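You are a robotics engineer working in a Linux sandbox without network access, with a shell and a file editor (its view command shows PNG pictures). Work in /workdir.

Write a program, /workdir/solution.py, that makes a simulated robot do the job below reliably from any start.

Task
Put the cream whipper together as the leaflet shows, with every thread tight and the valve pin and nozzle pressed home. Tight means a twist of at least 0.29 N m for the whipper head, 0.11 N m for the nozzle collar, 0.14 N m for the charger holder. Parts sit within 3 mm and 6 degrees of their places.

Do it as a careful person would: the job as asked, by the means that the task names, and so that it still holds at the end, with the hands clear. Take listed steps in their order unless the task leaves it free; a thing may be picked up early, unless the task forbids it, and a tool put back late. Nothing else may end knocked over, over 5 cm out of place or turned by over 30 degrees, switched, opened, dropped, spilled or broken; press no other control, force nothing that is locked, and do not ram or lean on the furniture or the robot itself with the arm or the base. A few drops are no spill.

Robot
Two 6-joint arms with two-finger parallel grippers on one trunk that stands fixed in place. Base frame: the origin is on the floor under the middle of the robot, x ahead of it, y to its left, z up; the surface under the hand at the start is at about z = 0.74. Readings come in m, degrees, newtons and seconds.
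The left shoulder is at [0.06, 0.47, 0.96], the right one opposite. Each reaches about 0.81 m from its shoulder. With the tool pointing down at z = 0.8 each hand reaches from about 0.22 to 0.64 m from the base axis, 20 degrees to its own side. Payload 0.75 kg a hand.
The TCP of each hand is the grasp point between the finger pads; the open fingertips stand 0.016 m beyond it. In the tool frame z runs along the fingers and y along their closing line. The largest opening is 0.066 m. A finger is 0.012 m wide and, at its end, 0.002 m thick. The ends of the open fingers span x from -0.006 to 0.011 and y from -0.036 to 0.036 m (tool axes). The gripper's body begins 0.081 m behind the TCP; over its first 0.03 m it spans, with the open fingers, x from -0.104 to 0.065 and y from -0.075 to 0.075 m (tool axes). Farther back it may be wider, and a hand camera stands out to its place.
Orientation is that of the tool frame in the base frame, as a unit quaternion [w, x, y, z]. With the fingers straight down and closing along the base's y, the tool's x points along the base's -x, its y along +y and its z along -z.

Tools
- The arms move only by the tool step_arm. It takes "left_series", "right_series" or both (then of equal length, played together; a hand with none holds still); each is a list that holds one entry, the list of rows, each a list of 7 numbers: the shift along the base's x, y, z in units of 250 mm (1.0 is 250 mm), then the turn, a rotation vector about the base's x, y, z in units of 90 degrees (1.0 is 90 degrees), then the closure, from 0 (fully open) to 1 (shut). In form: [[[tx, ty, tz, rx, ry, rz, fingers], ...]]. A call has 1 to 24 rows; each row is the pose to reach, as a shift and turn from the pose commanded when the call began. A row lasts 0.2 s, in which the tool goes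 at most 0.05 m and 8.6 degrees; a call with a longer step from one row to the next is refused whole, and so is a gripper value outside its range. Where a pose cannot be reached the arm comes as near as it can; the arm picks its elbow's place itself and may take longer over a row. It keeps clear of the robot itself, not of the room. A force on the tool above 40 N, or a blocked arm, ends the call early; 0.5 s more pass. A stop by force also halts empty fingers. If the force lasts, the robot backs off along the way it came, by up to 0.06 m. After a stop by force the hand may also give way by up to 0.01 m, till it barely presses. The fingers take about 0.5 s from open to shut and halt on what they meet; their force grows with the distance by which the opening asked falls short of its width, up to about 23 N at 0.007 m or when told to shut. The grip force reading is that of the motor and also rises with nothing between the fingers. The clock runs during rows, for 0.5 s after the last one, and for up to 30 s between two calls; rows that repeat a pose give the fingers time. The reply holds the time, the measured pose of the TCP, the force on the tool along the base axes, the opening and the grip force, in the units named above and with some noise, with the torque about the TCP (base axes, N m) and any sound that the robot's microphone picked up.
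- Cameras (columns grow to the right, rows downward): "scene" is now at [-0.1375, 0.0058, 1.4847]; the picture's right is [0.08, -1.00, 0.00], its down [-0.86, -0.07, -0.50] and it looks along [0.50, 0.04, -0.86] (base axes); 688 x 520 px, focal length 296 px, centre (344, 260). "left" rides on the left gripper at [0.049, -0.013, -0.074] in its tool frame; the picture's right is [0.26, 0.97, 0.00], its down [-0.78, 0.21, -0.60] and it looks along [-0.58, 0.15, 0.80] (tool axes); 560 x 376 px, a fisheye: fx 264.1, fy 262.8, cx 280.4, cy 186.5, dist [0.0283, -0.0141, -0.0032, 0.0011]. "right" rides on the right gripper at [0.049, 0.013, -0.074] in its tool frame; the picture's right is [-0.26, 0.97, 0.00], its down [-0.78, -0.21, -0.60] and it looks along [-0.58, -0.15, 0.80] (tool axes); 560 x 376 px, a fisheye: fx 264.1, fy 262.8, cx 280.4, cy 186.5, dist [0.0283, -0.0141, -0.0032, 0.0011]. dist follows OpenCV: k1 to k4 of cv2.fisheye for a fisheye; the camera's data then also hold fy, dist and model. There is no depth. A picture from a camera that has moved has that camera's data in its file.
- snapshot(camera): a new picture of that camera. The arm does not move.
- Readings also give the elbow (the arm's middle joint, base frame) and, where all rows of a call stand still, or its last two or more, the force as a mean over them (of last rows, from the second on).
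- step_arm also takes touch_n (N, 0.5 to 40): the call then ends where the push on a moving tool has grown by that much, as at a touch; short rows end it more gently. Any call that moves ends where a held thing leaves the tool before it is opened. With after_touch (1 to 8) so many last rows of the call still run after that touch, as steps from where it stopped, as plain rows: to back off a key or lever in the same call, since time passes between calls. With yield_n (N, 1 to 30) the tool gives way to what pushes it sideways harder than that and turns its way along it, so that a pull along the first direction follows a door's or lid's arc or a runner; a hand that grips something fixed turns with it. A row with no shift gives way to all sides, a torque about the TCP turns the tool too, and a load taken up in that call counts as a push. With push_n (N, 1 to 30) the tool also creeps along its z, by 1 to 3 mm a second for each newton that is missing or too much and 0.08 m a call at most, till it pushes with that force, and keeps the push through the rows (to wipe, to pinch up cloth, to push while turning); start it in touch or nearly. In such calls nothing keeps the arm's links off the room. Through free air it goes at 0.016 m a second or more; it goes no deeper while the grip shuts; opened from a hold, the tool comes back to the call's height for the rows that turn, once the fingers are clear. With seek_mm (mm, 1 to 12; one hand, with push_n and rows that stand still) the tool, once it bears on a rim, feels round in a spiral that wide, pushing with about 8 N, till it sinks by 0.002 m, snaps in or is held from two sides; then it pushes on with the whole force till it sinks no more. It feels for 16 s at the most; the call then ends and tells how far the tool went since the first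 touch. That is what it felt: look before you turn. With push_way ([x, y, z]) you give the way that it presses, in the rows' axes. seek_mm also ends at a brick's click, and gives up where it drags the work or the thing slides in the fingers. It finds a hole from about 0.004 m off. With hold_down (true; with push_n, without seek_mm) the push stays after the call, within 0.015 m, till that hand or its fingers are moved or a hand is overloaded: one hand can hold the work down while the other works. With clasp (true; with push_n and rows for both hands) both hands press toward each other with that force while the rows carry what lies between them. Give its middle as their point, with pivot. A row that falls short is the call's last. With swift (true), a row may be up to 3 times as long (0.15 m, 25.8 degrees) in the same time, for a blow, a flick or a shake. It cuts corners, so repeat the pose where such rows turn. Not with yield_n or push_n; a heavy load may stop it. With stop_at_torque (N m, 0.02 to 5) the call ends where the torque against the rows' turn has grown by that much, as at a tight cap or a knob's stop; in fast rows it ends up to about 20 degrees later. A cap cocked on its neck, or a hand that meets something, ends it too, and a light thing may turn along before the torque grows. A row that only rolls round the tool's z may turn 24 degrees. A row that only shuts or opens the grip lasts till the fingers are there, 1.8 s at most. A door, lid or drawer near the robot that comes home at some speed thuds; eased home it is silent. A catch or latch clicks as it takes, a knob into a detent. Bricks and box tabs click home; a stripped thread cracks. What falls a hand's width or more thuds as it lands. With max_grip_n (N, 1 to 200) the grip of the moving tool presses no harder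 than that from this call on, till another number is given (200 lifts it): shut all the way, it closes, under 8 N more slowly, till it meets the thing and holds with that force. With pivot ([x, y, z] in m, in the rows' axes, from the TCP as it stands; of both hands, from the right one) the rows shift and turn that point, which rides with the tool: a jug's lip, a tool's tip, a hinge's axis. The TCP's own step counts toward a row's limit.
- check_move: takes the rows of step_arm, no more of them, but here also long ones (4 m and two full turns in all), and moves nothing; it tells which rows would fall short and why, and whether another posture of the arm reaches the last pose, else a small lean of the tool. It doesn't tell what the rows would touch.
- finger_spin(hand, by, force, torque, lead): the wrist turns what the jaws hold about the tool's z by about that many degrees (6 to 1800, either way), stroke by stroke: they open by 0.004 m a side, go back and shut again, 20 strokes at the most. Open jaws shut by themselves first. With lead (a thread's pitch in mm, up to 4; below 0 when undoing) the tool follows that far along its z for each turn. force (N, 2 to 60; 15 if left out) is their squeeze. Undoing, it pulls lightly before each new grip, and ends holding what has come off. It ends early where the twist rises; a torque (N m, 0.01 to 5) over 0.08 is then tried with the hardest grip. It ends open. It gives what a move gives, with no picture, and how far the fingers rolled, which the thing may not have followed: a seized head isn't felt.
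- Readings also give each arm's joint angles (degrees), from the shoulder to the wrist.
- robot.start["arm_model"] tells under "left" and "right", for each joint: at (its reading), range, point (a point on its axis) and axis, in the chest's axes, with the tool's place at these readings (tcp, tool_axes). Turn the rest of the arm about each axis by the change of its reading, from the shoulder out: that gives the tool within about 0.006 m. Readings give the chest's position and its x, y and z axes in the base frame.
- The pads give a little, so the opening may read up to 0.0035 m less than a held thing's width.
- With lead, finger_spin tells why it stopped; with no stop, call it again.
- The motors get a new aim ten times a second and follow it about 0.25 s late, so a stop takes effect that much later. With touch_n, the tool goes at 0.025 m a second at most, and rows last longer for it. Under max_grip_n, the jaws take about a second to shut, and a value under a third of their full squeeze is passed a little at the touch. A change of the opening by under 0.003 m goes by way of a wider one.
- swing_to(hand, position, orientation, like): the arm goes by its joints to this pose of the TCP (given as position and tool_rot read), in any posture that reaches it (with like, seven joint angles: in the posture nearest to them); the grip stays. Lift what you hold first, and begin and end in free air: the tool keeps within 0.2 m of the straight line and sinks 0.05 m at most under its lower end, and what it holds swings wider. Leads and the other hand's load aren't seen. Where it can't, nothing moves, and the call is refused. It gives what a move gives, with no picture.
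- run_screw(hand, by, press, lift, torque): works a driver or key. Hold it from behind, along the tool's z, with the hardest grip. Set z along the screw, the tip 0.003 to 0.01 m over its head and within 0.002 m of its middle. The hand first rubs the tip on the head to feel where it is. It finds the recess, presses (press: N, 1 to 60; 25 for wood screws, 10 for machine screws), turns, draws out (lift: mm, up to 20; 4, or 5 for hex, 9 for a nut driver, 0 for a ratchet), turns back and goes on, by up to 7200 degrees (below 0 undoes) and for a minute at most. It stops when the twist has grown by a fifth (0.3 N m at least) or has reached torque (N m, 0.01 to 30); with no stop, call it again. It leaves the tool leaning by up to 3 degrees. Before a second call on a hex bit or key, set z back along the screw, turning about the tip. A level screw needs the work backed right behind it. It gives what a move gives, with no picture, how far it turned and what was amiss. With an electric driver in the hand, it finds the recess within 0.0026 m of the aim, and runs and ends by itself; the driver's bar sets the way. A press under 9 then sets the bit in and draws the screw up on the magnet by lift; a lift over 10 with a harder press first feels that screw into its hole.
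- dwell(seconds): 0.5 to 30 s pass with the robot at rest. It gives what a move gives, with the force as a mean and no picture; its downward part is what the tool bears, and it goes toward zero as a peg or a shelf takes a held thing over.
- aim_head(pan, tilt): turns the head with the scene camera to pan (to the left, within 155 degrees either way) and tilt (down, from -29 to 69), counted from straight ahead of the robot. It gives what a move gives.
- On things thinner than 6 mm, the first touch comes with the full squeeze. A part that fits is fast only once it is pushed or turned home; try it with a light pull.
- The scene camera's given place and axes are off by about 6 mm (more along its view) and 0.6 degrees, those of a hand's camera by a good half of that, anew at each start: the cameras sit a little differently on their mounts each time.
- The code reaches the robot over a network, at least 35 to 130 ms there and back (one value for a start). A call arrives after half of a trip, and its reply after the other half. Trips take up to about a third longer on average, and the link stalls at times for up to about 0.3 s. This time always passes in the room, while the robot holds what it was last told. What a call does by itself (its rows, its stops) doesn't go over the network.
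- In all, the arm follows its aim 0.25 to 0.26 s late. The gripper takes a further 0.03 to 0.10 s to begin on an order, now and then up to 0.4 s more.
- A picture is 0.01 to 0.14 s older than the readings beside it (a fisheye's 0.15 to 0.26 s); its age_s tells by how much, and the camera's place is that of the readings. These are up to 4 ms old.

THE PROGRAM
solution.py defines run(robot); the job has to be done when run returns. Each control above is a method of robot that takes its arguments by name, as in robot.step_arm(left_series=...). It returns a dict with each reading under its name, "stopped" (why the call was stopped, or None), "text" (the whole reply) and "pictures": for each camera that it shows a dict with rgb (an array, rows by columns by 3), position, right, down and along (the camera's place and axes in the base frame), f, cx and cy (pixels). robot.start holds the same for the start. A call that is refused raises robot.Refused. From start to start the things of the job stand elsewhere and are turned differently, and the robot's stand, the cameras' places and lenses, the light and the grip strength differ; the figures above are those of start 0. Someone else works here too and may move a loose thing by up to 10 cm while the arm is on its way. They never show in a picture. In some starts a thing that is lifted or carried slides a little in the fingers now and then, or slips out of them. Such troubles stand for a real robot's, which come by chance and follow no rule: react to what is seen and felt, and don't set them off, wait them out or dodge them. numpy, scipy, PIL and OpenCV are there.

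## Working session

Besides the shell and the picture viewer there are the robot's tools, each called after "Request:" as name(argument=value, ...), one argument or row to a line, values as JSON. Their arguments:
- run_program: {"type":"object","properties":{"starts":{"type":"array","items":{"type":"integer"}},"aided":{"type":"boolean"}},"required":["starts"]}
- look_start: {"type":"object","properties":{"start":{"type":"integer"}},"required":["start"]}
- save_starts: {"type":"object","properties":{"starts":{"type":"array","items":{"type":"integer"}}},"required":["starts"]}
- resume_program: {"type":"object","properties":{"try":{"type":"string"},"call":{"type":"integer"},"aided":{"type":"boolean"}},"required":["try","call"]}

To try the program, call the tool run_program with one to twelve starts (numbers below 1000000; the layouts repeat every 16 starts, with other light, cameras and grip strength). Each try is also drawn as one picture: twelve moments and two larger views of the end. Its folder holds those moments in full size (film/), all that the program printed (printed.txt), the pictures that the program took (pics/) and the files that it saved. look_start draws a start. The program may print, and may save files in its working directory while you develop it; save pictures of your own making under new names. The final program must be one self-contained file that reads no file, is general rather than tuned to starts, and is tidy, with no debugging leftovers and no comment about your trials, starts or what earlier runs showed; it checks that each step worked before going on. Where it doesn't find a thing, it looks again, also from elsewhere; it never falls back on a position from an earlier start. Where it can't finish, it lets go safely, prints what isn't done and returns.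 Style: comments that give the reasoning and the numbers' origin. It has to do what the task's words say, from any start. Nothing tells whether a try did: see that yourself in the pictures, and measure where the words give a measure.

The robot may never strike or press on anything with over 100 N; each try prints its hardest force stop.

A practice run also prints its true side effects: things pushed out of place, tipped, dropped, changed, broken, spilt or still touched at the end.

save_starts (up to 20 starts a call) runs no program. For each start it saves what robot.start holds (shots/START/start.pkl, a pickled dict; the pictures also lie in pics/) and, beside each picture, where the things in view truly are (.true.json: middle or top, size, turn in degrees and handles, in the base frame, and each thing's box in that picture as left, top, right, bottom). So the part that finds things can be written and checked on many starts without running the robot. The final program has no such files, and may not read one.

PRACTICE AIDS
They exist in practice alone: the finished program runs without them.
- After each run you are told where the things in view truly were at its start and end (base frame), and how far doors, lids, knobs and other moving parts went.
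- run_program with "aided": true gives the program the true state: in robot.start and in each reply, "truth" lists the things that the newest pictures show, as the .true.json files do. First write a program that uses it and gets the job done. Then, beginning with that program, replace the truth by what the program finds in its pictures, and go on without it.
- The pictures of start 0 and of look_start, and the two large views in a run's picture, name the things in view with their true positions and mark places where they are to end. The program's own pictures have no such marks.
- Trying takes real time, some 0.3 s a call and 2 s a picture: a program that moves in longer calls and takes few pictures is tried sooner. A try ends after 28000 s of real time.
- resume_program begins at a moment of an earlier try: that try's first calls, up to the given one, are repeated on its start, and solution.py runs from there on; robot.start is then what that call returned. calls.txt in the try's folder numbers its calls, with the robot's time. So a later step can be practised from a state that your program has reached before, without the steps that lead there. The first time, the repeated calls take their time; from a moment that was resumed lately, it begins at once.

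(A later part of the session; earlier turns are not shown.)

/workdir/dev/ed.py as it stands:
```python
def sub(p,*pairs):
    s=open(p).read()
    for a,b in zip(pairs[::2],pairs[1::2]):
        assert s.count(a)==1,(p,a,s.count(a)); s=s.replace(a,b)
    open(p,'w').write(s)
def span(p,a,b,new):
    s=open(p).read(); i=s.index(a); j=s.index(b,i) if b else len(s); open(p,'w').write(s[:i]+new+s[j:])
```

```bash
cd /workdir; ls; ls dev; wc -l solution.py dev/src/*.py; cat dev/e1.py; cat dev/build.sh
```

```text
dev
pics
runs
shots
solution.py
start0
a5.py
a6.py
a7.py
an1.py
an2.py
an3.py
an4.py
b1.py
b2.py
b3.py
b4.py
b5.py
b6.py
b7.py
ba.py
ba1.py
ba2.py
base0.py
bound.pkl
build.sh
c1.py
c2.py
cam.py
coll.py
d2.py
dbg.py
dry.py
dry2.py
e0.py
e1.py
e10.py
e11.py
e12.py
e13.py
e2.py
e7.py
e8.py
e9.py
ed.py
em.py
f0.py
f1.py
f2.py
fake.py
final_032.py
fing.pkl
fit0.py
hook.py
kin.py
mem.txt
mont.py
nn.sh
o1.txt
o2.txt
okp.pkl
ov.py
p1.py
p2.py
p3.py
p4.py
p5.py
p6.py
p7.py
pr.py
rp.py
s1.py
s2.py
s3.py
s4.py
s5.py
s6.py
s7.py
s8.py
s9.py
sb.json
sb.py
src
src_028
src_029
src_030
src_031
src_032
src_033
src_ctx3
src_ctx6a
src_pre_tidy
sv.py
t.py
t1.py
truth.pkl
v1.py
v2.py
v3.py
x1.py
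  2450 solution.py
   185 dev/src/10_kin.py
   209 dev/src/20_shapes.py
   131 dev/src/25_picture.py
   263 dev/src/30_world.py
   193 dev/src/35_find.py
   155 dev/src/40_drive.py
   238 dev/src/50_arm.py
   399 dev/src/60_hands.py
   506 dev/src/70_job.py
  4729 total


# ---- practice only: parts are dropped on purpose
LAY=np.array([[0.48, -0.129, 0.408, 0.238], [0.341, -0.13, 0.441, 0.036], [0.453, -0.29, 0.521, -0.178], [0.311, -0.193, 0.434, -0.238], [0.467, -0.193, 0.339, -0.043], [0.438, -0.112, 0.444, 0.079], [0.335, -0.122, 0.442, -0.08], [0.316, -0.14, 0.436, -0.113], [0.363, -0.199, 0.515, -0.009], [0.44, -0.109, 0.454, 0.073], [0.43, -0.15, 0.488, 0.105], [0.442, -0.071, 0.495, 0.124], [0.301, -0.149, 0.529, 0.097], [0.326, -0.075, 0.335, 0.209], [0.447, -0.023, 0.412, 0.101], [0.434, -0.158, 0.454, 0.064]])
class Enough(BaseException): pass
ARM={}
_follow0=Drive.follow
def _follow(s,path,*a,**k):
    f=ARM.pop('now',None)
    if f is None: return _follow0(s,path,*a,**k)
    _p=s.play
    def play(aims,**o):
        del s.play
        n=max(2,min(21,int(f*(len(aims)-2)))); aims=(list(aims)+[aims[-1]]*3)[:n+2]
        now=s.chain.forward(s.aim); tw=[twist_between(now,s.chain.forward(x)) for x in aims]
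        rows=[np.r_[t[3:]/.25,t[:3]/(90*DEG),s.closure*(i<n-1)].tolist() for i,t in enumerate(tw)]
        s.link.call('step_arm',**{s.hand+'_series':[rows]}); s.aim=aims[-1]; s.closure=0.; s.play([s.aim]*3); s.grip(0); note('DROPPED at',f)
        return 'practice drop'
    s.play=play
    return _follow0(s,path,*a,**k)
Drive.follow=_follow
_bring0=Hand.bring
def _bring(s,P,rise,**o):
    n=s.held.name; q=ARM.get(n)
    if q and not o.get('low')==(n!='bottle') and not ARM.get('fell '+n): ARM['now']=q.pop(0)
    return _bring0(s,P,rise,**o)
Hand.bring=_bring
def _after(J,r):
    for n in PARTS:
        if J.fallen(n): ARM['fell '+n]=True
wrap_(Job,'survey',after=_after)
def _end(J,r,n):
    if n==ARM.get('end'):
        J.right.let_go(); raise Enough()
wrap_(Job,'insert',after=_end)
def topple(J,name,heading):
    def put(s,P):
        _bring0(s,P,.02,margin=.018,low=True); T=s.pose()
        for h in heading+np.array([0,30,-30,60,-60,90,-90]):
            G=twisted(T,np.r_[np.cross(UP,[np.cos(h*DEG),np.sin(h*DEG),0])*33*DEG,0,0,-.01*(name=='bottle')])
            if s.joints(G) is not None: s.line(G); break
        s.drive.grip(OPEN); s.drive.play([s.drive.aim]*6); s.drive.grip(0); note('TOPPLED',name,h)
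        raise Trouble('practice topple')
    p0=Hand.put_down; Hand.put_down=put
    try:
        sp=J.spots(name); J.relocate(name,sp[sp[:,0]>J.front+.1]) or J.relocate(name,sp)
    finally: Hand.put_down=p0
_mount0=Job.mount
def _mount(J,n):
    q=ARM.get('before '+n)
    while q:
        what,name,h=q[0]
        if what=='topple':
            q.pop(0)
            if not ARM.get('fell '+name): topple(J,name,h)
        elif what=='move':
            q.pop(0); J.relocate(name,J.spots(name)[apart(J.spots(name),J.place(name))>.08])
        else:
            J.fetch(name); note('FETCHED',tstr(name)); q.pop(0); J.free_hands()
    if ARM.get('stop')==n: raise Enough()
    return _mount0(J,n)
Job.mount=_mount
LIMIT=55*60
def main(robot):
    T={t['name']:t['centre'][:2] for t in robot.start['truth']}
    k=int(np.linalg.norm(LAY-np.r_[T['whipper bottle'],T['whipper head']],axis=1).argmin()); note('layout',k)
    ARM.update(SCEN[k])
    try: _run0(robot)
    except Enough: print('RECOVERED'); note('RECOVERED')
SCEN={3:{'head':[.4,.6,.8],'end':'head'},4:{'head':[.55,.7,.9],'end':'head'},5:{'head':[.7,.85,.5],'end':'head'},6:{'head':[.8,.6,.9],'end':'head'},7:{'head':[.92,.75,.6],'end':'head'},
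 8:{'bottle':[.5],'before gasket':[('move','bottle',0),('topple','bottle',-40)],'end':'gasket'},
 9:{'bottle':[.7],'before gasket':[('move','bottle',0),('topple','bottle',-90)],'end':'gasket'},
 10:{'bottle':[.4],'before gasket':[('move','bottle',0),('topple','bottle',0)],'end':'gasket'},
 11:{'before head':[('topple','bottle',-60)],'stop':'head'},12:{'before head':[('topple','bottle',-20)],'stop':'head'},
 13:{'before gasket':[('topple','holder',20),('topple','collar',-50),('fetch','holder',0),('fetch','collar',0)],'stop':'gasket'},
 14:{'sieve':[.8,.6,.9],'before gasket':[('topple','nozzle',20),('fetch','nozzle',0)],'end':'sieve'}}
#!/bin/sh
# usage: build.sh [probe.py]  (no argument: the final file)
cd /workdir/dev
if [ -n "$1" ]; then cat src/*.py hook.py "$1" > ../solution.py; else cat src/*.py > ../solution.py; fi
python3 -c "compile(open('/workdir/solution.py').read(),'s','exec')"
```

Request:
run_program(
  starts=[115,116,117,118,119,120,121,122,123,124,125,126],
  aided=true,
)

```text
start 115: the program ran to its end; ended at 1459 s after 670 calls; force stops 0; side effects: whipper head was dropped, not set down; picture: runs/035_start115/film.png
truly, at the start (base frame, m): whipper bottle middle [0.311, -0.193, 0.816], turned 60.0 degrees; neck gasket middle [0.43, -0.039, 0.748], turned 94.0 degrees; neck sieve middle [0.36, 0.099, 0.76], turned -112.0 degrees; whipper head middle [0.434, -0.238, 0.762], turned -94.0 degrees; valve pin middle [0.587, 0.055, 0.751], turned -45.0 degrees; nozzle collar middle [0.52, 0.21, 0.76], turned -7.0 degrees; piping nozzle middle [0.436, 0.091, 0.759], turned 125.0 degrees; charger holder middle [0.308, 0.177, 0.783], turned 145.0 degrees; cream whipper parts tray middle [0.41, 0.03, 0.749], turned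 -90.0 degrees; cream whipper leaflet middle [0.666, -0.228, 0.873], turned -89.0 degrees
truly, at the end (base frame, m): whipper bottle middle [0.311, -0.193, 0.816], turned 59.0 degrees; neck gasket middle [0.312, -0.192, 0.874], turned 96.0 degrees; neck sieve middle [0.31, -0.193, 0.884], turned -143.0 degrees; whipper head middle [0.472, -0.346, 0.768], turned 32.0 degrees; valve pin middle [0.587, 0.055, 0.751], turned -45.0 degrees; nozzle collar middle [0.52, 0.21, 0.76], turned -7.0 degrees; piping nozzle middle [0.436, 0.091, 0.759], turned 125.0 degrees; charger holder middle [0.308, 0.177, 0.783], turned 145.0 degrees; cream whipper leaflet middle [0.666, -0.228, 0.873], turned -89.0 degrees; cream whipper parts tray middle [0.41, 0.03, 0.749], turned -90.0 degrees
head: the right arm was stopped: practice drop
head: the right arm was stopped: practice drop
head: the right arm was stopped: practice drop
head: the right arm was stopped: stopped in row 10 (right hand): the held thing left the tool; the commanded pose is now the measured one
head: the head is not where it was
head: the head is not where it was
head: the head is not where it was
head: the head is not where it was
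head: the head is not where it was
head: the head is not where it was
LATE

start 116: the program ran to its end; ended at 1209 s after 638 calls; force stops 0; side effects: whipper head was dropped, not set down; picture: runs/035_start116/film.png
truly, at the start (base frame, m): whipper bottle middle [0.467, -0.193, 0.816], turned 86.0 degrees; neck gasket middle [0.356, 0.18, 0.748], turned 170.0 degrees; neck sieve middle [0.499, -0.057, 0.756], turned 41.0 degrees; whipper head middle [0.339, -0.043, 0.762], turned 108.0 degrees; valve pin middle [0.309, 0.018, 0.751], turned -54.0 degrees; nozzle collar middle [0.432, 0.319, 0.76], turned 149.0 degrees; piping nozzle middle [0.428, 0.197, 0.759], turned 180.0 degrees; charger holder middle [0.459, -0.126, 0.783], turned 147.0 degrees; cream whipper parts tray middle [0.417, 0.134, 0.749], turned -91.0 degrees; cream whipper leaflet middle [0.665, -0.061, 0.873], turned -93.0 degrees
truly, at the end (base frame, m): whipper bottle middle [0.284, -0.203, 0.816], turned 103.0 degrees; neck gasket middle [0.283, -0.203, 0.874], turned -164.0 degrees; whipper head middle [0.285, -0.201, 0.906], turned -31.0 degrees; valve pin middle [0.309, 0.018, 0.751], turned -54.0 degrees; nozzle collar middle [0.432, 0.319, 0.76], turned 149.0 degrees; piping nozzle middle [0.427, 0.197, 0.759], turned 180.0 degrees; charger holder middle [0.459, -0.222, 0.783], turned 137.0 degrees; cream whipper leaflet middle [0.665, -0.061, 0.873], turned -93.0 degrees; cream whipper parts tray middle [0.417, 0.134, 0.749], turned -91.0 degrees
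head: the right arm was stopped: practice drop
head: the right arm was stopped: practice drop
head: the right arm was stopped: practice drop
head: the head is not where it was
RECOVERED

start 117: the program ran to its end; ended at 680 s after 351 calls; force stops 0; side effects: none; picture: runs/035_start117/film.png
truly, at the start (base frame, m): whipper bottle middle [0.438, -0.112, 0.816], turned 180.0 degrees; neck gasket middle [0.37, 0.21, 0.748], turned -90.0 degrees; neck sieve middle [0.294, 0.31, 0.756], turned -98.0 degrees; whipper head middle [0.444, 0.079, 0.766], turned 17.0 degrees; valve pin middle [0.451, -0.18, 0.751], turned 107.0 degrees; nozzle collar middle [0.346, -0.149, 0.76], turned 161.0 degrees; piping nozzle middle [0.479, 0.009, 0.759], turned 71.0 degrees; charger holder middle [0.519, 0.241, 0.783], turned -92.0 degrees; cream whipper parts tray middle [0.41, 0.13, 0.749], turned -90.0 degrees
truly, at the end (base frame, m): whipper bottle middle [0.308, -0.056, 0.816], turned -167.0 degrees; neck gasket middle [0.309, -0.056, 0.874], turned -60.0 degrees; whipper head middle [0.305, -0.057, 0.906], turned 89.0 degrees; valve pin middle [0.451, -0.18, 0.751], turned 107.0 degrees; nozzle collar middle [0.346, -0.149, 0.76], turned 161.0 degrees; piping nozzle middle [0.48, 0.011, 0.759], turned 72.0 degrees; charger holder middle [0.519, 0.241, 0.783], turned -92.0 degrees; cream whipper parts tray middle [0.41, 0.133, 0.749], turned -90.0 degrees; cream whipper leaflet middle [0.662, -0.045, 0.873], turned -97.0 degrees
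head: the right arm was stopped: practice drop
RECOVERED

start 118: the program ran to its end; ended at 1169 s after 530 calls; force stops 0; side effects: none; picture: runs/035_start118/film.png
truly, at the start (base frame, m): whipper bottle middle [0.335, -0.122, 0.816], turned 12.0 degrees; neck gasket middle [0.44, 0.277, 0.748], turned 146.0 degrees; neck sieve middle [0.628, 0.253, 0.756], turned -177.0 degrees; whipper head middle [0.442, -0.08, 0.762], turned -13.0 degrees; valve pin middle [0.468, -0.14, 0.751], turned 4.0 degrees; nozzle collar middle [0.544, -0.061, 0.76], turned 75.0 degrees; piping nozzle middle [0.499, 0.177, 0.759], turned 38.0 degrees; charger holder middle [0.433, 0.364, 0.783], turned -95.0 degrees; cream whipper parts tray middle [0.46, 0.18, 0.749], turned -90.0 degrees
truly, at the end (base frame, m): whipper bottle middle [0.335, -0.122, 0.816], turned 12.0 degrees; neck gasket middle [0.336, -0.121, 0.874], turned -20.0 degrees; neck sieve middle [0.335, -0.122, 0.884], turned 124.0 degrees; whipper head middle [0.442, -0.08, 0.762], turned -13.0 degrees; valve pin middle [0.468, -0.14, 0.751], turned 4.0 degrees; nozzle collar middle [0.544, -0.061, 0.76], turned 75.0 degrees; piping nozzle middle [0.499, 0.177, 0.759], turned 38.0 degrees; charger holder middle [0.433, 0.364, 0.783], turned -95.0 degrees
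sieve: the right arm was stopped: stopped in row 15 (right hand): the held thing left the tool; the commanded pose is now the measured one
sieve: neither hand can move the sieve
sieve: not found: sieve
sieve: not found: sieve
sieve: not found: sieve
sieve: not found: sieve
sieve: not found: sieve
sieve: not found: sieve
sieve: not found: sieve
sieve: not found: sieve
sieve: neither hand can move the sieve
sieve: not found: sieve
Not done: sieve, head, pin, collar, nozzle, holder

start 119: the program ran to its end; ended at 567 s after 328 calls; force stops 0; side effects: none; picture: runs/035_start119/film.png
truly, at the start (base frame, m): whipper bottle middle [0.316, -0.14, 0.816], turned -7.0 degrees; neck gasket middle [0.29, 0.281, 0.744], turned 24.0 degrees; neck sieve middle [0.308, 0.116, 0.76], turned 172.0 degrees; whipper head middle [0.436, -0.113, 0.762], turned -43.0 degrees; valve pin middle [0.297, -0.063, 0.751], turned 145.0 degrees; nozzle collar middle [0.502, 0.145, 0.76], turned -128.0 degrees; piping nozzle middle [0.364, -0.07, 0.755], turned -19.0 degrees; charger holder middle [0.379, 0.273, 0.783], turned -11.0 degrees; cream whipper parts tray middle [0.36, 0.08, 0.749], turned -90.0 degrees; cream whipper leaflet middle [0.614, -0.146, 0.873], turned -85.0 degrees
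truly, at the end (base frame, m): whipper bottle middle [0.319, -0.181, 0.816], turned -6.0 degrees; neck gasket middle [0.32, -0.18, 0.874], turned -7.0 degrees; whipper head middle [0.317, -0.183, 0.906], turned 150.0 degrees; valve pin middle [0.297, -0.063, 0.751], turned 145.0 degrees; nozzle collar middle [0.502, 0.145, 0.76], turned -128.0 degrees; piping nozzle middle [0.364, -0.07, 0.755], turned -19.0 degrees; charger holder middle [0.379, 0.273, 0.783], turned -11.0 degrees; cream whipper parts tray middle [0.36, 0.08, 0.749], turned -90.0 degrees; cream whipper leaflet middle [0.654, -0.145, 0.873], turned -91.0 degrees
head: the right arm was stopped: practice drop
RECOVERED

start 120: the program ran to its end; ended at 915 s after 421 calls; force stops 0; side effects: none; picture: runs/035_start120/film.png
truly, at the start (base frame, m): whipper bottle middle [0.363, -0.199, 0.816], turned 92.0 degrees; neck gasket middle [0.517, 0.265, 0.744], turned -133.0 degrees; neck sieve middle [0.342, 0.265, 0.756], turned 106.0 degrees; whipper head middle [0.515, -0.01, 0.766], turned -62.0 degrees; valve pin middle [0.356, -0.112, 0.751], turned -158.0 degrees; nozzle collar middle [0.446, -0.234, 0.76], turned 47.0 degrees; piping nozzle middle [0.399, -0.012, 0.759], turned -23.0 degrees; charger holder middle [0.519, -0.108, 0.783], turned 166.0 degrees; cream whipper parts tray middle [0.46, 0.08, 0.749], turned -90.0 degrees; cream whipper leaflet middle [0.703, -0.226, 0.873], turned -95.0 degrees
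truly, at the end (base frame, m): whipper bottle middle [0.328, -0.188, 0.816], turned 12.0 degrees; neck gasket middle [0.328, -0.188, 0.874], turned -179.0 degrees; neck sieve middle [0.342, 0.265, 0.756], turned 106.0 degrees; whipper head middle [0.515, -0.01, 0.766], turned -62.0 degrees; valve pin middle [0.356, -0.111, 0.751], turned -159.0 degrees; nozzle collar middle [0.446, -0.234, 0.76], turned 47.0 degrees; piping nozzle middle [0.399, -0.012, 0.759], turned -23.0 degrees; charger holder middle [0.519, -0.108, 0.783], turned 166.0 degrees; cream whipper parts tray middle [0.46, 0.08, 0.749], turned -90.0 degrees; cream whipper leaflet middle [0.703, -0.226, 0.873], turned -95.0 degrees
gasket: the right arm was stopped: practice drop
gasket: not found: bottle
gasket: not found: bottle
gasket: not found: bottle
gasket: not found: bottle
gasket: not found: bottle
gasket: not found: bottle
RECOVERED

start 121: the program ran to its end; ended at 1045 s after 476 calls; force stops 0; side effects: none; picture: runs/035_start121/film.png
truly, at the start (base frame, m): whipper bottle middle [0.44, -0.109, 0.816], turned 158.0 degrees; neck gasket middle [0.37, 0.21, 0.748], turned -90.0 degrees; neck sieve middle [0.545, 0.302, 0.756], turned 174.0 degrees; whipper head middle [0.454, 0.073, 0.766], turned -169.0 degrees; valve pin middle [0.564, 0.167, 0.751], turned 99.0 degrees; nozzle collar middle [0.263, -0.107, 0.76], turned -176.0 degrees; piping nozzle middle [0.305, -0.087, 0.755], turned 93.0 degrees; charger holder middle [0.311, -0.137, 0.783], turned 103.0 degrees; cream whipper parts tray middle [0.41, 0.13, 0.749], turned -90.0 degrees; cream whipper leaflet middle [0.644, -0.138, 0.873], turned -86.0 degrees
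truly, at the end (base frame, m): whipper bottle middle [0.421, -0.137, 0.816], turned -13.0 degrees; neck gasket middle [0.422, -0.137, 0.874], turned 171.0 degrees; neck sieve middle [0.545, 0.302, 0.756], turned 174.0 degrees; whipper head middle [0.454, 0.073, 0.766], turned -169.0 degrees; valve pin middle [0.564, 0.167, 0.751], turned 99.0 degrees; nozzle collar middle [0.263, -0.107, 0.76], turned -176.0 degrees; piping nozzle middle [0.305, -0.087, 0.755], turned 93.0 degrees; charger holder middle [0.311, -0.137, 0.783], turned 103.0 degrees; cream whipper leaflet middle [0.644, -0.138, 0.873], turned -86.0 degrees; cream whipper parts tray middle [0.41, 0.13, 0.749], turned -90.0 degrees
gasket: the right arm was stopped: practice drop
gasket: practice topple
gasket: not found: bottle
gasket: not found: bottle
gasket: not found: bottle
gasket: not found: bottle
gasket: not found: bottle
gasket: not found: bottle
gasket: not found: bottle
RECOVERED

start 122: the program ran to its end; ended at 322 s after 193 calls; force stops 0; side effects: none; picture: runs/035_start122/film.png
truly, at the start (base frame, m): whipper bottle middle [0.43, -0.15, 0.816], turned 11.0 degrees; neck gasket middle [0.504, 0.249, 0.748], turned 83.0 degrees; neck sieve middle [0.309, 0.319, 0.756], turned 36.0 degrees; whipper head middle [0.488, 0.105, 0.766], turned -90.0 degrees; valve pin middle [0.587, 0.188, 0.751], turned 115.0 degrees; nozzle collar middle [0.423, 0.073, 0.763], turned -17.0 degrees; piping nozzle middle [0.625, 0.192, 0.755], turned -132.0 degrees; charger holder middle [0.54, 0.004, 0.783], turned 58.0 degrees; cream whipper parts tray middle [0.46, 0.18, 0.749], turned -90.0 degrees; cream whipper leaflet middle [0.69, -0.15, 0.873], turned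 -86.0 degrees
truly, at the end (base frame, m): whipper bottle middle [0.358, -0.122, 0.816], turned 14.0 degrees; neck gasket middle [0.358, -0.122, 0.874], turned 9.0 degrees; neck sieve middle [0.309, 0.319, 0.756], turned 36.0 degrees; whipper head middle [0.488, 0.105, 0.766], turned -90.0 degrees; valve pin middle [0.587, 0.188, 0.751], turned 115.0 degrees; nozzle collar middle [0.423, 0.073, 0.763], turned -17.0 degrees; piping nozzle middle [0.625, 0.192, 0.755], turned -132.0 degrees; charger holder middle [0.54, 0.004, 0.783], turned 58.0 degrees; cream whipper leaflet middle [0.69, -0.15, 0.873], turned -86.0 degrees; cream whipper parts tray middle [0.46, 0.18, 0.749], turned -90.0 degrees
gasket: the right arm was stopped: practice drop
gasket: practice topple
RECOVERED

start 123: the program ran to its end; ended at 761 s after 432 calls; force stops 0; side effects: none; picture: runs/035_start123/film.png
truly, at the start (base frame, m): whipper bottle middle [0.442, -0.071, 0.816], turned 127.0 degrees; neck gasket middle [0.536, 0.314, 0.744], turned 143.0 degrees; neck sieve middle [0.537, -0.078, 0.756], turned 9.0 degrees; whipper head middle [0.495, 0.124, 0.766], turned -172.0 degrees; valve pin middle [0.337, 0.221, 0.746], turned -91.0 degrees; nozzle collar middle [0.474, -0.244, 0.76], turned -17.0 degrees; piping nozzle middle [0.304, 0.298, 0.755], turned -66.0 degrees; charger holder middle [0.35, -0.056, 0.783], turned 16.0 degrees; cream whipper parts tray middle [0.46, 0.13, 0.749], turned -90.0 degrees
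truly, at the end (base frame, m): whipper bottle middle [0.37, -0.172, 0.816], turned -43.0 degrees; neck gasket middle [0.369, -0.172, 0.874], turned -67.0 degrees; neck sieve middle [0.369, -0.172, 0.884], turned -152.0 degrees; whipper head middle [0.495, 0.124, 0.766], turned -172.0 degrees; valve pin middle [0.337, 0.221, 0.746], turned -91.0 degrees; nozzle collar middle [0.474, -0.244, 0.76], turned -17.0 degrees; piping nozzle middle [0.304, 0.298, 0.755], turned -66.0 degrees; charger holder middle [0.35, -0.056, 0.783], turned 16.0 degrees; cream whipper leaflet middle [0.693, -0.155, 0.873], turned -92.0 degrees; cream whipper parts tray middle [0.46, 0.13, 0.749], turned -90.0 degrees
head: practice topple
sieve: the sieve is not where it was
sieve: the sieve is not where it was
sieve: not found: sieve
RECOVERED

start 124: the program ran to its end; ended at 819 s after 434 calls; force stops 0; side effects: none; picture: runs/035_start124/film.png
truly, at the start (base frame, m): whipper bottle middle [0.301, -0.149, 0.816], turned -129.0 degrees; neck gasket middle [0.362, 0.114, 0.748], turned 75.0 degrees; neck sieve middle [0.411, 0.015, 0.76], turned -52.0 degrees; whipper head middle [0.529, 0.098, 0.762], turned -79.0 degrees; valve pin middle [0.343, -0.265, 0.751], turned -176.0 degrees; nozzle collar middle [0.28, -0.053, 0.763], turned -119.0 degrees; piping nozzle middle [0.309, -0.251, 0.755], turned -18.0 degrees; charger holder middle [0.434, -0.247, 0.783], turned -22.0 degrees; cream whipper parts tray middle [0.347, 0.061, 0.749], turned -86.0 degrees; cream whipper leaflet middle [0.579, -0.189, 0.873], turned -92.0 degrees
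truly, at the end (base frame, m): whipper bottle middle [0.301, -0.149, 0.816], turned -129.0 degrees; neck gasket middle [0.362, 0.114, 0.748], turned 75.0 degrees; neck sieve middle [0.411, 0.015, 0.76], turned -52.0 degrees; whipper head middle [0.529, 0.098, 0.762], turned -79.0 degrees; valve pin middle [0.343, -0.265, 0.751], turned -176.0 degrees; nozzle collar middle [0.28, -0.053, 0.763], turned -119.0 degrees; piping nozzle middle [0.309, -0.251, 0.755], turned -18.0 degrees; charger holder middle [0.434, -0.247, 0.783], turned -22.0 degrees
gasket: not found: collar
gasket: not found: collar
gasket: not found: collar
gasket: not found: collar
gasket: not found: collar
gasket: not found: collar
gasket: not found: collar
gasket: not found: collar
gasket: not found: collar
gasket: not found: collar
gasket: not found: collar
gasket: not found: collar
Not done: gasket, sieve, head, pin, collar, nozzle, holder

start 125: the program ran to its end; ended at 521 s after 314 calls; force stops 0; side effects: none; picture: runs/035_start125/film.png
truly, at the start (base frame, m): whipper bottle middle [0.326, -0.075, 0.816], turned 89.0 degrees; neck gasket middle [0.265, 0.328, 0.744], turned 164.0 degrees; neck sieve middle [0.511, 0.311, 0.756], turned 14.0 degrees; whipper head middle [0.335, 0.209, 0.766], turned 82.0 degrees; valve pin middle [0.431, 0.152, 0.755], turned 32.0 degrees; nozzle collar middle [0.44, -0.069, 0.76], turned 99.0 degrees; piping nozzle middle [0.283, 0.112, 0.759], turned -124.0 degrees; charger holder middle [0.484, 0.215, 0.783], turned -14.0 degrees; cream whipper parts tray middle [0.36, 0.13, 0.749], turned -90.0 degrees; cream whipper leaflet middle [0.575, -0.039, 0.873], turned -89.0 degrees
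truly, at the end (base frame, m): whipper bottle middle [0.326, -0.075, 0.816], turned 89.0 degrees; neck gasket middle [0.265, 0.328, 0.744], turned 164.0 degrees; neck sieve middle [0.511, 0.311, 0.756], turned 14.0 degrees; whipper head middle [0.335, 0.209, 0.766], turned 82.0 degrees; valve pin middle [0.431, 0.152, 0.755], turned 32.0 degrees; nozzle collar middle [0.416, -0.172, 0.76], turned 97.0 degrees; piping nozzle middle [0.283, 0.112, 0.759], turned -124.0 degrees; charger holder middle [0.258, -0.213, 0.783], turned -60.0 degrees
gasket: the holder is not in the grip
gasket: practice topple
gasket: the holder is not in the grip
RECOVERED

start 126: the program ran to its end; ended at 1197 s after 590 calls; force stops 0; side effects: none; picture: runs/035_start126/film.png
truly, at the start (base frame, m): whipper bottle middle [0.447, -0.023, 0.816], turned -154.0 degrees; neck gasket middle [0.399, 0.262, 0.748], turned -165.0 degrees; neck sieve middle [0.298, 0.359, 0.756], turned 115.0 degrees; whipper head middle [0.412, 0.101, 0.766], turned -174.0 degrees; valve pin middle [0.446, -0.098, 0.751], turned -127.0 degrees; nozzle collar middle [0.341, 0.083, 0.763], turned 158.0 degrees; piping nozzle middle [0.367, -0.108, 0.755], turned 10.0 degrees; charger holder middle [0.624, 0.21, 0.783], turned 44.0 degrees; cream whipper leaflet middle [0.63, -0.146, 0.873], turned -88.0 degrees; cream whipper parts tray middle [0.392, 0.204, 0.749], turned -87.0 degrees
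truly, at the end (base frame, m): whipper bottle middle [0.308, -0.202, 0.816], turned -152.0 degrees; neck gasket middle [0.309, -0.201, 0.874], turned 149.0 degrees; neck sieve middle [0.309, -0.201, 0.884], turned -67.0 degrees; whipper head middle [0.412, 0.101, 0.766], turned -174.0 degrees; valve pin middle [0.446, -0.098, 0.751], turned -127.0 degrees; nozzle collar middle [0.341, 0.083, 0.763], turned 158.0 degrees; piping nozzle middle [0.414, -0.15, 0.755], turned -127.0 degrees; charger holder middle [0.624, 0.21, 0.783], turned 44.0 degrees; cream whipper leaflet middle [0.63, -0.146, 0.873], turned -88.0 degrees; cream whipper parts tray middle [0.392, 0.204, 0.749], turned -87.0 degrees
gasket: practice topple
sieve: the right arm was stopped: practice drop
sieve: not found: sieve
sieve: neither hand can move the sieve
sieve: not found: sieve
sieve: not found: sieve
sieve: not found: sieve
sieve: not found: sieve
RECOVERED
```

```bash
cd /workdir; cp dev/final_032.py solution.py; cat runs/035_start124/notes.txt | cut -c1-220 | head -80; echo ======; grep -v "look\|search" runs/035_start118/notes.txt | cut -c1-220 | head -90
```

```text
0 0s 0m layout 12
0 0s 0m survey
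34 7s 1m   search bottle 1 0.5
34 7s 1m   search gasket 1 0.64
34 8s 1m   search collar 1 0.23
34 8s 1m   search nozzle 1 0.47
34 8s 1m   search pin 1 0.43
34 11s 1m   search head 1 0.51
34 12s 1m   search sieve 1 0.49
34 13s 1m   search holder 1 0.45
34 21s 1m   search collar 25 0.23
34 21s 1m TROUBLE not found: collar @ survey identify
38 21s 2m survey
70 25s 3m   search bottle 1 0.45
70 25s 3m   search gasket 1 0.63
70 25s 3m   search nozzle 1 0.43
70 25s 3m   search pin 1 0.4
70 26s 3m   search head 1 0.49
70 27s 3m   search sieve 1 0.52
70 27s 3m   search holder 1 0.51
70 27s 3m   search collar 1 0.24
70 36s 3m   search collar 25 0.24
70 36s 3m TROUBLE not found: collar @ survey identify
74 36s 3m survey
106 40s 4m   search bottle 1 0.46
106 40s 4m   search gasket 1 0.66
106 40s 4m   search nozzle 1 0.43
106 40s 4m   search pin 1 0.41
106 41s 4m   search head 1 0.47
106 41s 4m   search sieve 1 0.51
106 41s 4m   search holder 1 0.47
106 41s 4m   search collar 1 0.23
106 48s 5m   search collar 25 0.23
106 48s 5m TROUBLE not found: collar @ survey identify
110 48s 5m survey
142 51s 6m   search bottle 1 0.44
142 51s 6m   search gasket 1 0.63
142 51s 6m   search nozzle 1 0.41
142 51s 6m   search pin 1 0.44
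142 52s 6m   search head 1 0.49
142 52s 6m   search sieve 1 0.54
142 52s 6m   search holder 1 0.47
142 53s 6m   search collar 1 0.24
142 60s 6m   search collar 25 0.24
142 60s 6m TROUBLE not found: collar @ survey identify
146 60s 6m survey
178 64s 8m   search bottle 1 0.45
178 64s 8m   search gasket 1 0.66
178 64s 8m   search nozzle 1 0.42
178 64s 8m   search pin 1 0.41
178 65s 8m   search head 1 0.51
178 66s 8m   search sieve 1 0.55
178 66s 8m   search holder 1 0.51
178 66s 8m   search collar 1 0.24
178 75s 8m   search collar 25 0.24
178 75s 8m TROUBLE not found: collar @ survey identify
182 75s 8m survey
214 79s 9m   search bottle 1 0.46
214 79s 9m   search gasket 1 0.65
214 79s 9m   search nozzle 1 0.43
214 79s 9m   search pin 1 0.41
214 80s 9m   search head 1 0.49
214 81s 9m   search sieve 1 0.51
214 81s 9m   search holder 1 0.48
214 81s 9m   search collar 1 0.26
214 91s 10m   search collar 25 0.26
214 91s 10m TROUBLE not found: collar @ survey identify
218 91s 10m survey
250 94s 11m   search bottle 1 0.45
250 94s 11m   search gasket 1 0.63
250 95s 11m   search nozzle 1 0.44
250 95s 11m   search pin 1 0.41
250 96s 11m   search head 1 0.5
250 96s 11m   search sieve 1 0.53
250 96s 11m   search holder 1 0.52
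250 97s 11m   search collar 1 0.21
250 107s 12m   search collar 25 0.21
250 107s 12m TROUBLE not found: collar @ survey identify
254 107s 12m survey
286 111s 13m   search bottle 1 0.46
======
0 0s 0m layout 6
0 0s 0m survey
34 12s 1m    tray est[462 184 746] t0 true[460 180 749] t0 y-90
34 12s 1m    leaflet est[701 -35 867] t0 true[693 -36 873] t0 y-91
34 12s 1m    bottle est[ 338 -119  815] t0 true[ 335 -122  816] t0 y12
34 12s 1m    gasket est[440 282 747] t0 true[440 277 748] t0 y146
34 12s 1m    sieve est[629 261 755] t0 true[628 253 756] t0 y-177
34 12s 1m    head est[446 -80 762] t0 y-15 true[442 -80 762] t0 y-13
34 12s 1m    pin est[ 473 -137  751] t0 true[ 468 -140  751] t0 y4
34 12s 1m    collar est[548 -56 759] t0 true[544 -61 760] t0 y75
34 12s 1m    nozzle est[500 183 758] t0 true[499 177 759] t0 y38
34 12s 1m    holder est[431 369 782] t0 true[433 364 783] t0 y-95
34 12s 1m ===== gasket
34 12s 1m relocate gasket
34 12s 1m take left gasket [105.   0.]
36 13s 1m   choose True [0.83] gasket est[439 281 747] t0 true[440 277 748] t0 y146
44 13s 2m   taken w 58.9 miss [-0.3  0.4 -0.3]
46 13s 2m   lifted [-0.4 -0.1 15.8] axis [-0.02  0.01 -1.  ]
53 14s 2m   lowered left 0.6 F [0.3 0.1 7.6]
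58 16s 2m   choose True [0.75 0.39 0.38] gasket est[332 -10 744] t0 true[330 -13 744] t0 y-5
59 16s 2m relocated True gasket est[332 -10 744] t0 true[330 -13 744] t0 y-5
59 16s 2m take right gasket [-165.    0.]
61 18s 2m   choose True [0.77 0.35 0.3 ] gasket est[331 -10 745] t0 true[330 -13 744] t0 y-5
68 18s 2m   taken w 58.6 miss [-0.  -0.2 -0.1]
70 19s 2m   lifted [-0.2  0.3 17.6] axis [-0.    0.01 -1.  ]
80 20s 3m   passes True [-0.2 -0.4 -3.2] F [-1.6 -1.4  1.2] lead [-0.35 -0.2   0.  ] [ 335 -122  892] t1 y-19
87 20s 3m   lowered left 0.2 F [2.2 2.8 2.9]
88 20s 3m   attach gasket [  0.4   0.5 130.2] gasket est[ 340 -119  873] t0 true[ 337 -121  874] t1 y-20
93 20s 3m DONE gasket h 130.6 gasket est[ 339 -119  873] t0 true[ 336 -121  874] t0 y-20 | bottle est[ 339 -119  814] t0 true[ 335 -122  816] t0 y12
93 20s 3m ===== sieve
93 20s 3m relocate sieve
94 21s 3m take left sieve [-15. -15.]
96 21s 3m   choose True [0.95] sieve est[626 260 754] t0 true[628 253 756] t0 y-177
102 21s 3m   taken w 45.9 miss [ 2.6  1.  -1.1]
104 21s 4m   lifted [ 8.  -0.  36.7] axis [-0.26  0.   -0.97]
108 22s 4m   lowered left -0.1 F [ 0.5 -0.9  2.2]
113 22s 4m   choose True [0.93] sieve est[325   0 754] t0 true[323  -1 756] t0 y137
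114 22s 4m relocated True sieve est[325   0 754] t0 true[323  -1 756] t0 y137
114 22s 4m take right sieve [105.   0.]
116 23s 4m   choose True [0.91] sieve est[324   0 755] t0 true[323  -1 756] t0 y137
122 23s 4m   taken w 44.9 miss [-0.1  0.3  0.2]
124 23s 4m   lifted [-0.4  0.1 41. ] axis [ 0. -0. -1.]
125 24s 4m STOP stopped in row 15 (right hand): the held thing left the tool; the commanded pose is now the measured one
125 24s 4m TROUBLE the right arm was stopped: stopped in row 15 (right hand): the held thing left the tool; the commanded pose is now the measured one @ mount insert _bring bring travel check
131 24s 5m survey
163 69s 7m    tray est[461 183 745] t0 true[460 180 749] t0 y-90
163 69s 7m    leaflet est[701 -35 866] t0 true[693 -36 873] t0 y-91
163 69s 7m    bottle est[ 338 -120  815] t0 true[ 335 -122  816] t0 y12
163 69s 7m    gasket est[ 338 -119  873] t0 true[ 336 -121  874] t0 y-20
163 69s 7m    sieve est[638 165 762] t89 true[ 335 -122  884] t0 y124
163 69s 7m    head est[445 -80 761] t0 y-12 true[442 -80 762] t0 y-13
163 69s 7m    pin est[ 470 -136  750] t0 true[ 468 -140  751] t0 y4
163 69s 7m    collar est[549 -56 758] t0 true[544 -61 760] t0 y75
163 69s 7m    nozzle est[498 181 758] t0 true[499 177 759] t0 y38
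163 69s 7m    holder est[431 368 782] t0 true[433 364 783] t0 y-95
163 69s 7m ===== sieve
163 69s 7m relocate sieve
163 69s 7m relocated False sieve est[638 165 762] t89 true[ 335 -122  884] t0 y124
163 69s 7m TROUBLE neither hand can move the sieve @ _mount mount fetch shift
167 69s 7m survey
199 116s 11m TROUBLE not found: sieve @ survey identify
203 116s 11m survey
235 161s 14m TROUBLE not found: sieve @ survey identify
239 161s 14m survey
272 210s 19m TROUBLE not found: sieve @ survey identify
276 210s 19m survey
308 250s 22m TROUBLE not found: sieve @ survey identify
312 250s 22m survey
344 293s 25m TROUBLE not found: sieve @ survey identify
348 293s 25m survey
380 338s 27m TROUBLE not found: sieve @ survey identify
384 338s 27m survey
417 388s 30m TROUBLE not found: sieve @ survey identify
421 388s 30m survey
453 429s 32m TROUBLE not found: sieve @ survey identify
457 429s 32m survey
490 472s 35m    tray est[461 184 745] t0 true[460 180 749] t0 y-90
490 472s 35m    leaflet est[701 -35 866] t0 true[693 -36 873] t0 y-91
490 472s 35m    bottle est[ 338 -117  815] t0 true[ 335 -122  816] t0 y12
490 472s 35m    gasket est[ 338 -116  873] t0 true[ 336 -121  874] t0 y-20
490 472s 35m    sieve est[659 168 762] t89 true[ 335 -122  884] t0 y124
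490 472s 35m    head est[448 -77 761] t0 y-12 true[442 -80 762] t0 y-13
490 472s 35m    pin est[ 473 -136  750] t0 true[ 468 -140  751] t0 y4
490 472s 35m    collar est[549 -56 758] t0 true[544 -61 760] t0 y75
490 472s 35m    nozzle est[501 184 758] t0 true[499 177 759] t0 y38
490 472s 35m    holder est[431 368 782] t0 true[433 364 783] t0 y-95
490 472s 35m ===== sieve
490 472s 35m relocate sieve
490 472s 35m relocated False sieve est[659 168 762] t89 true[ 335 -122  884] t0 y124
490 472s 35m TROUBLE neither hand can move the sieve @ _mount mount fetch shift
```

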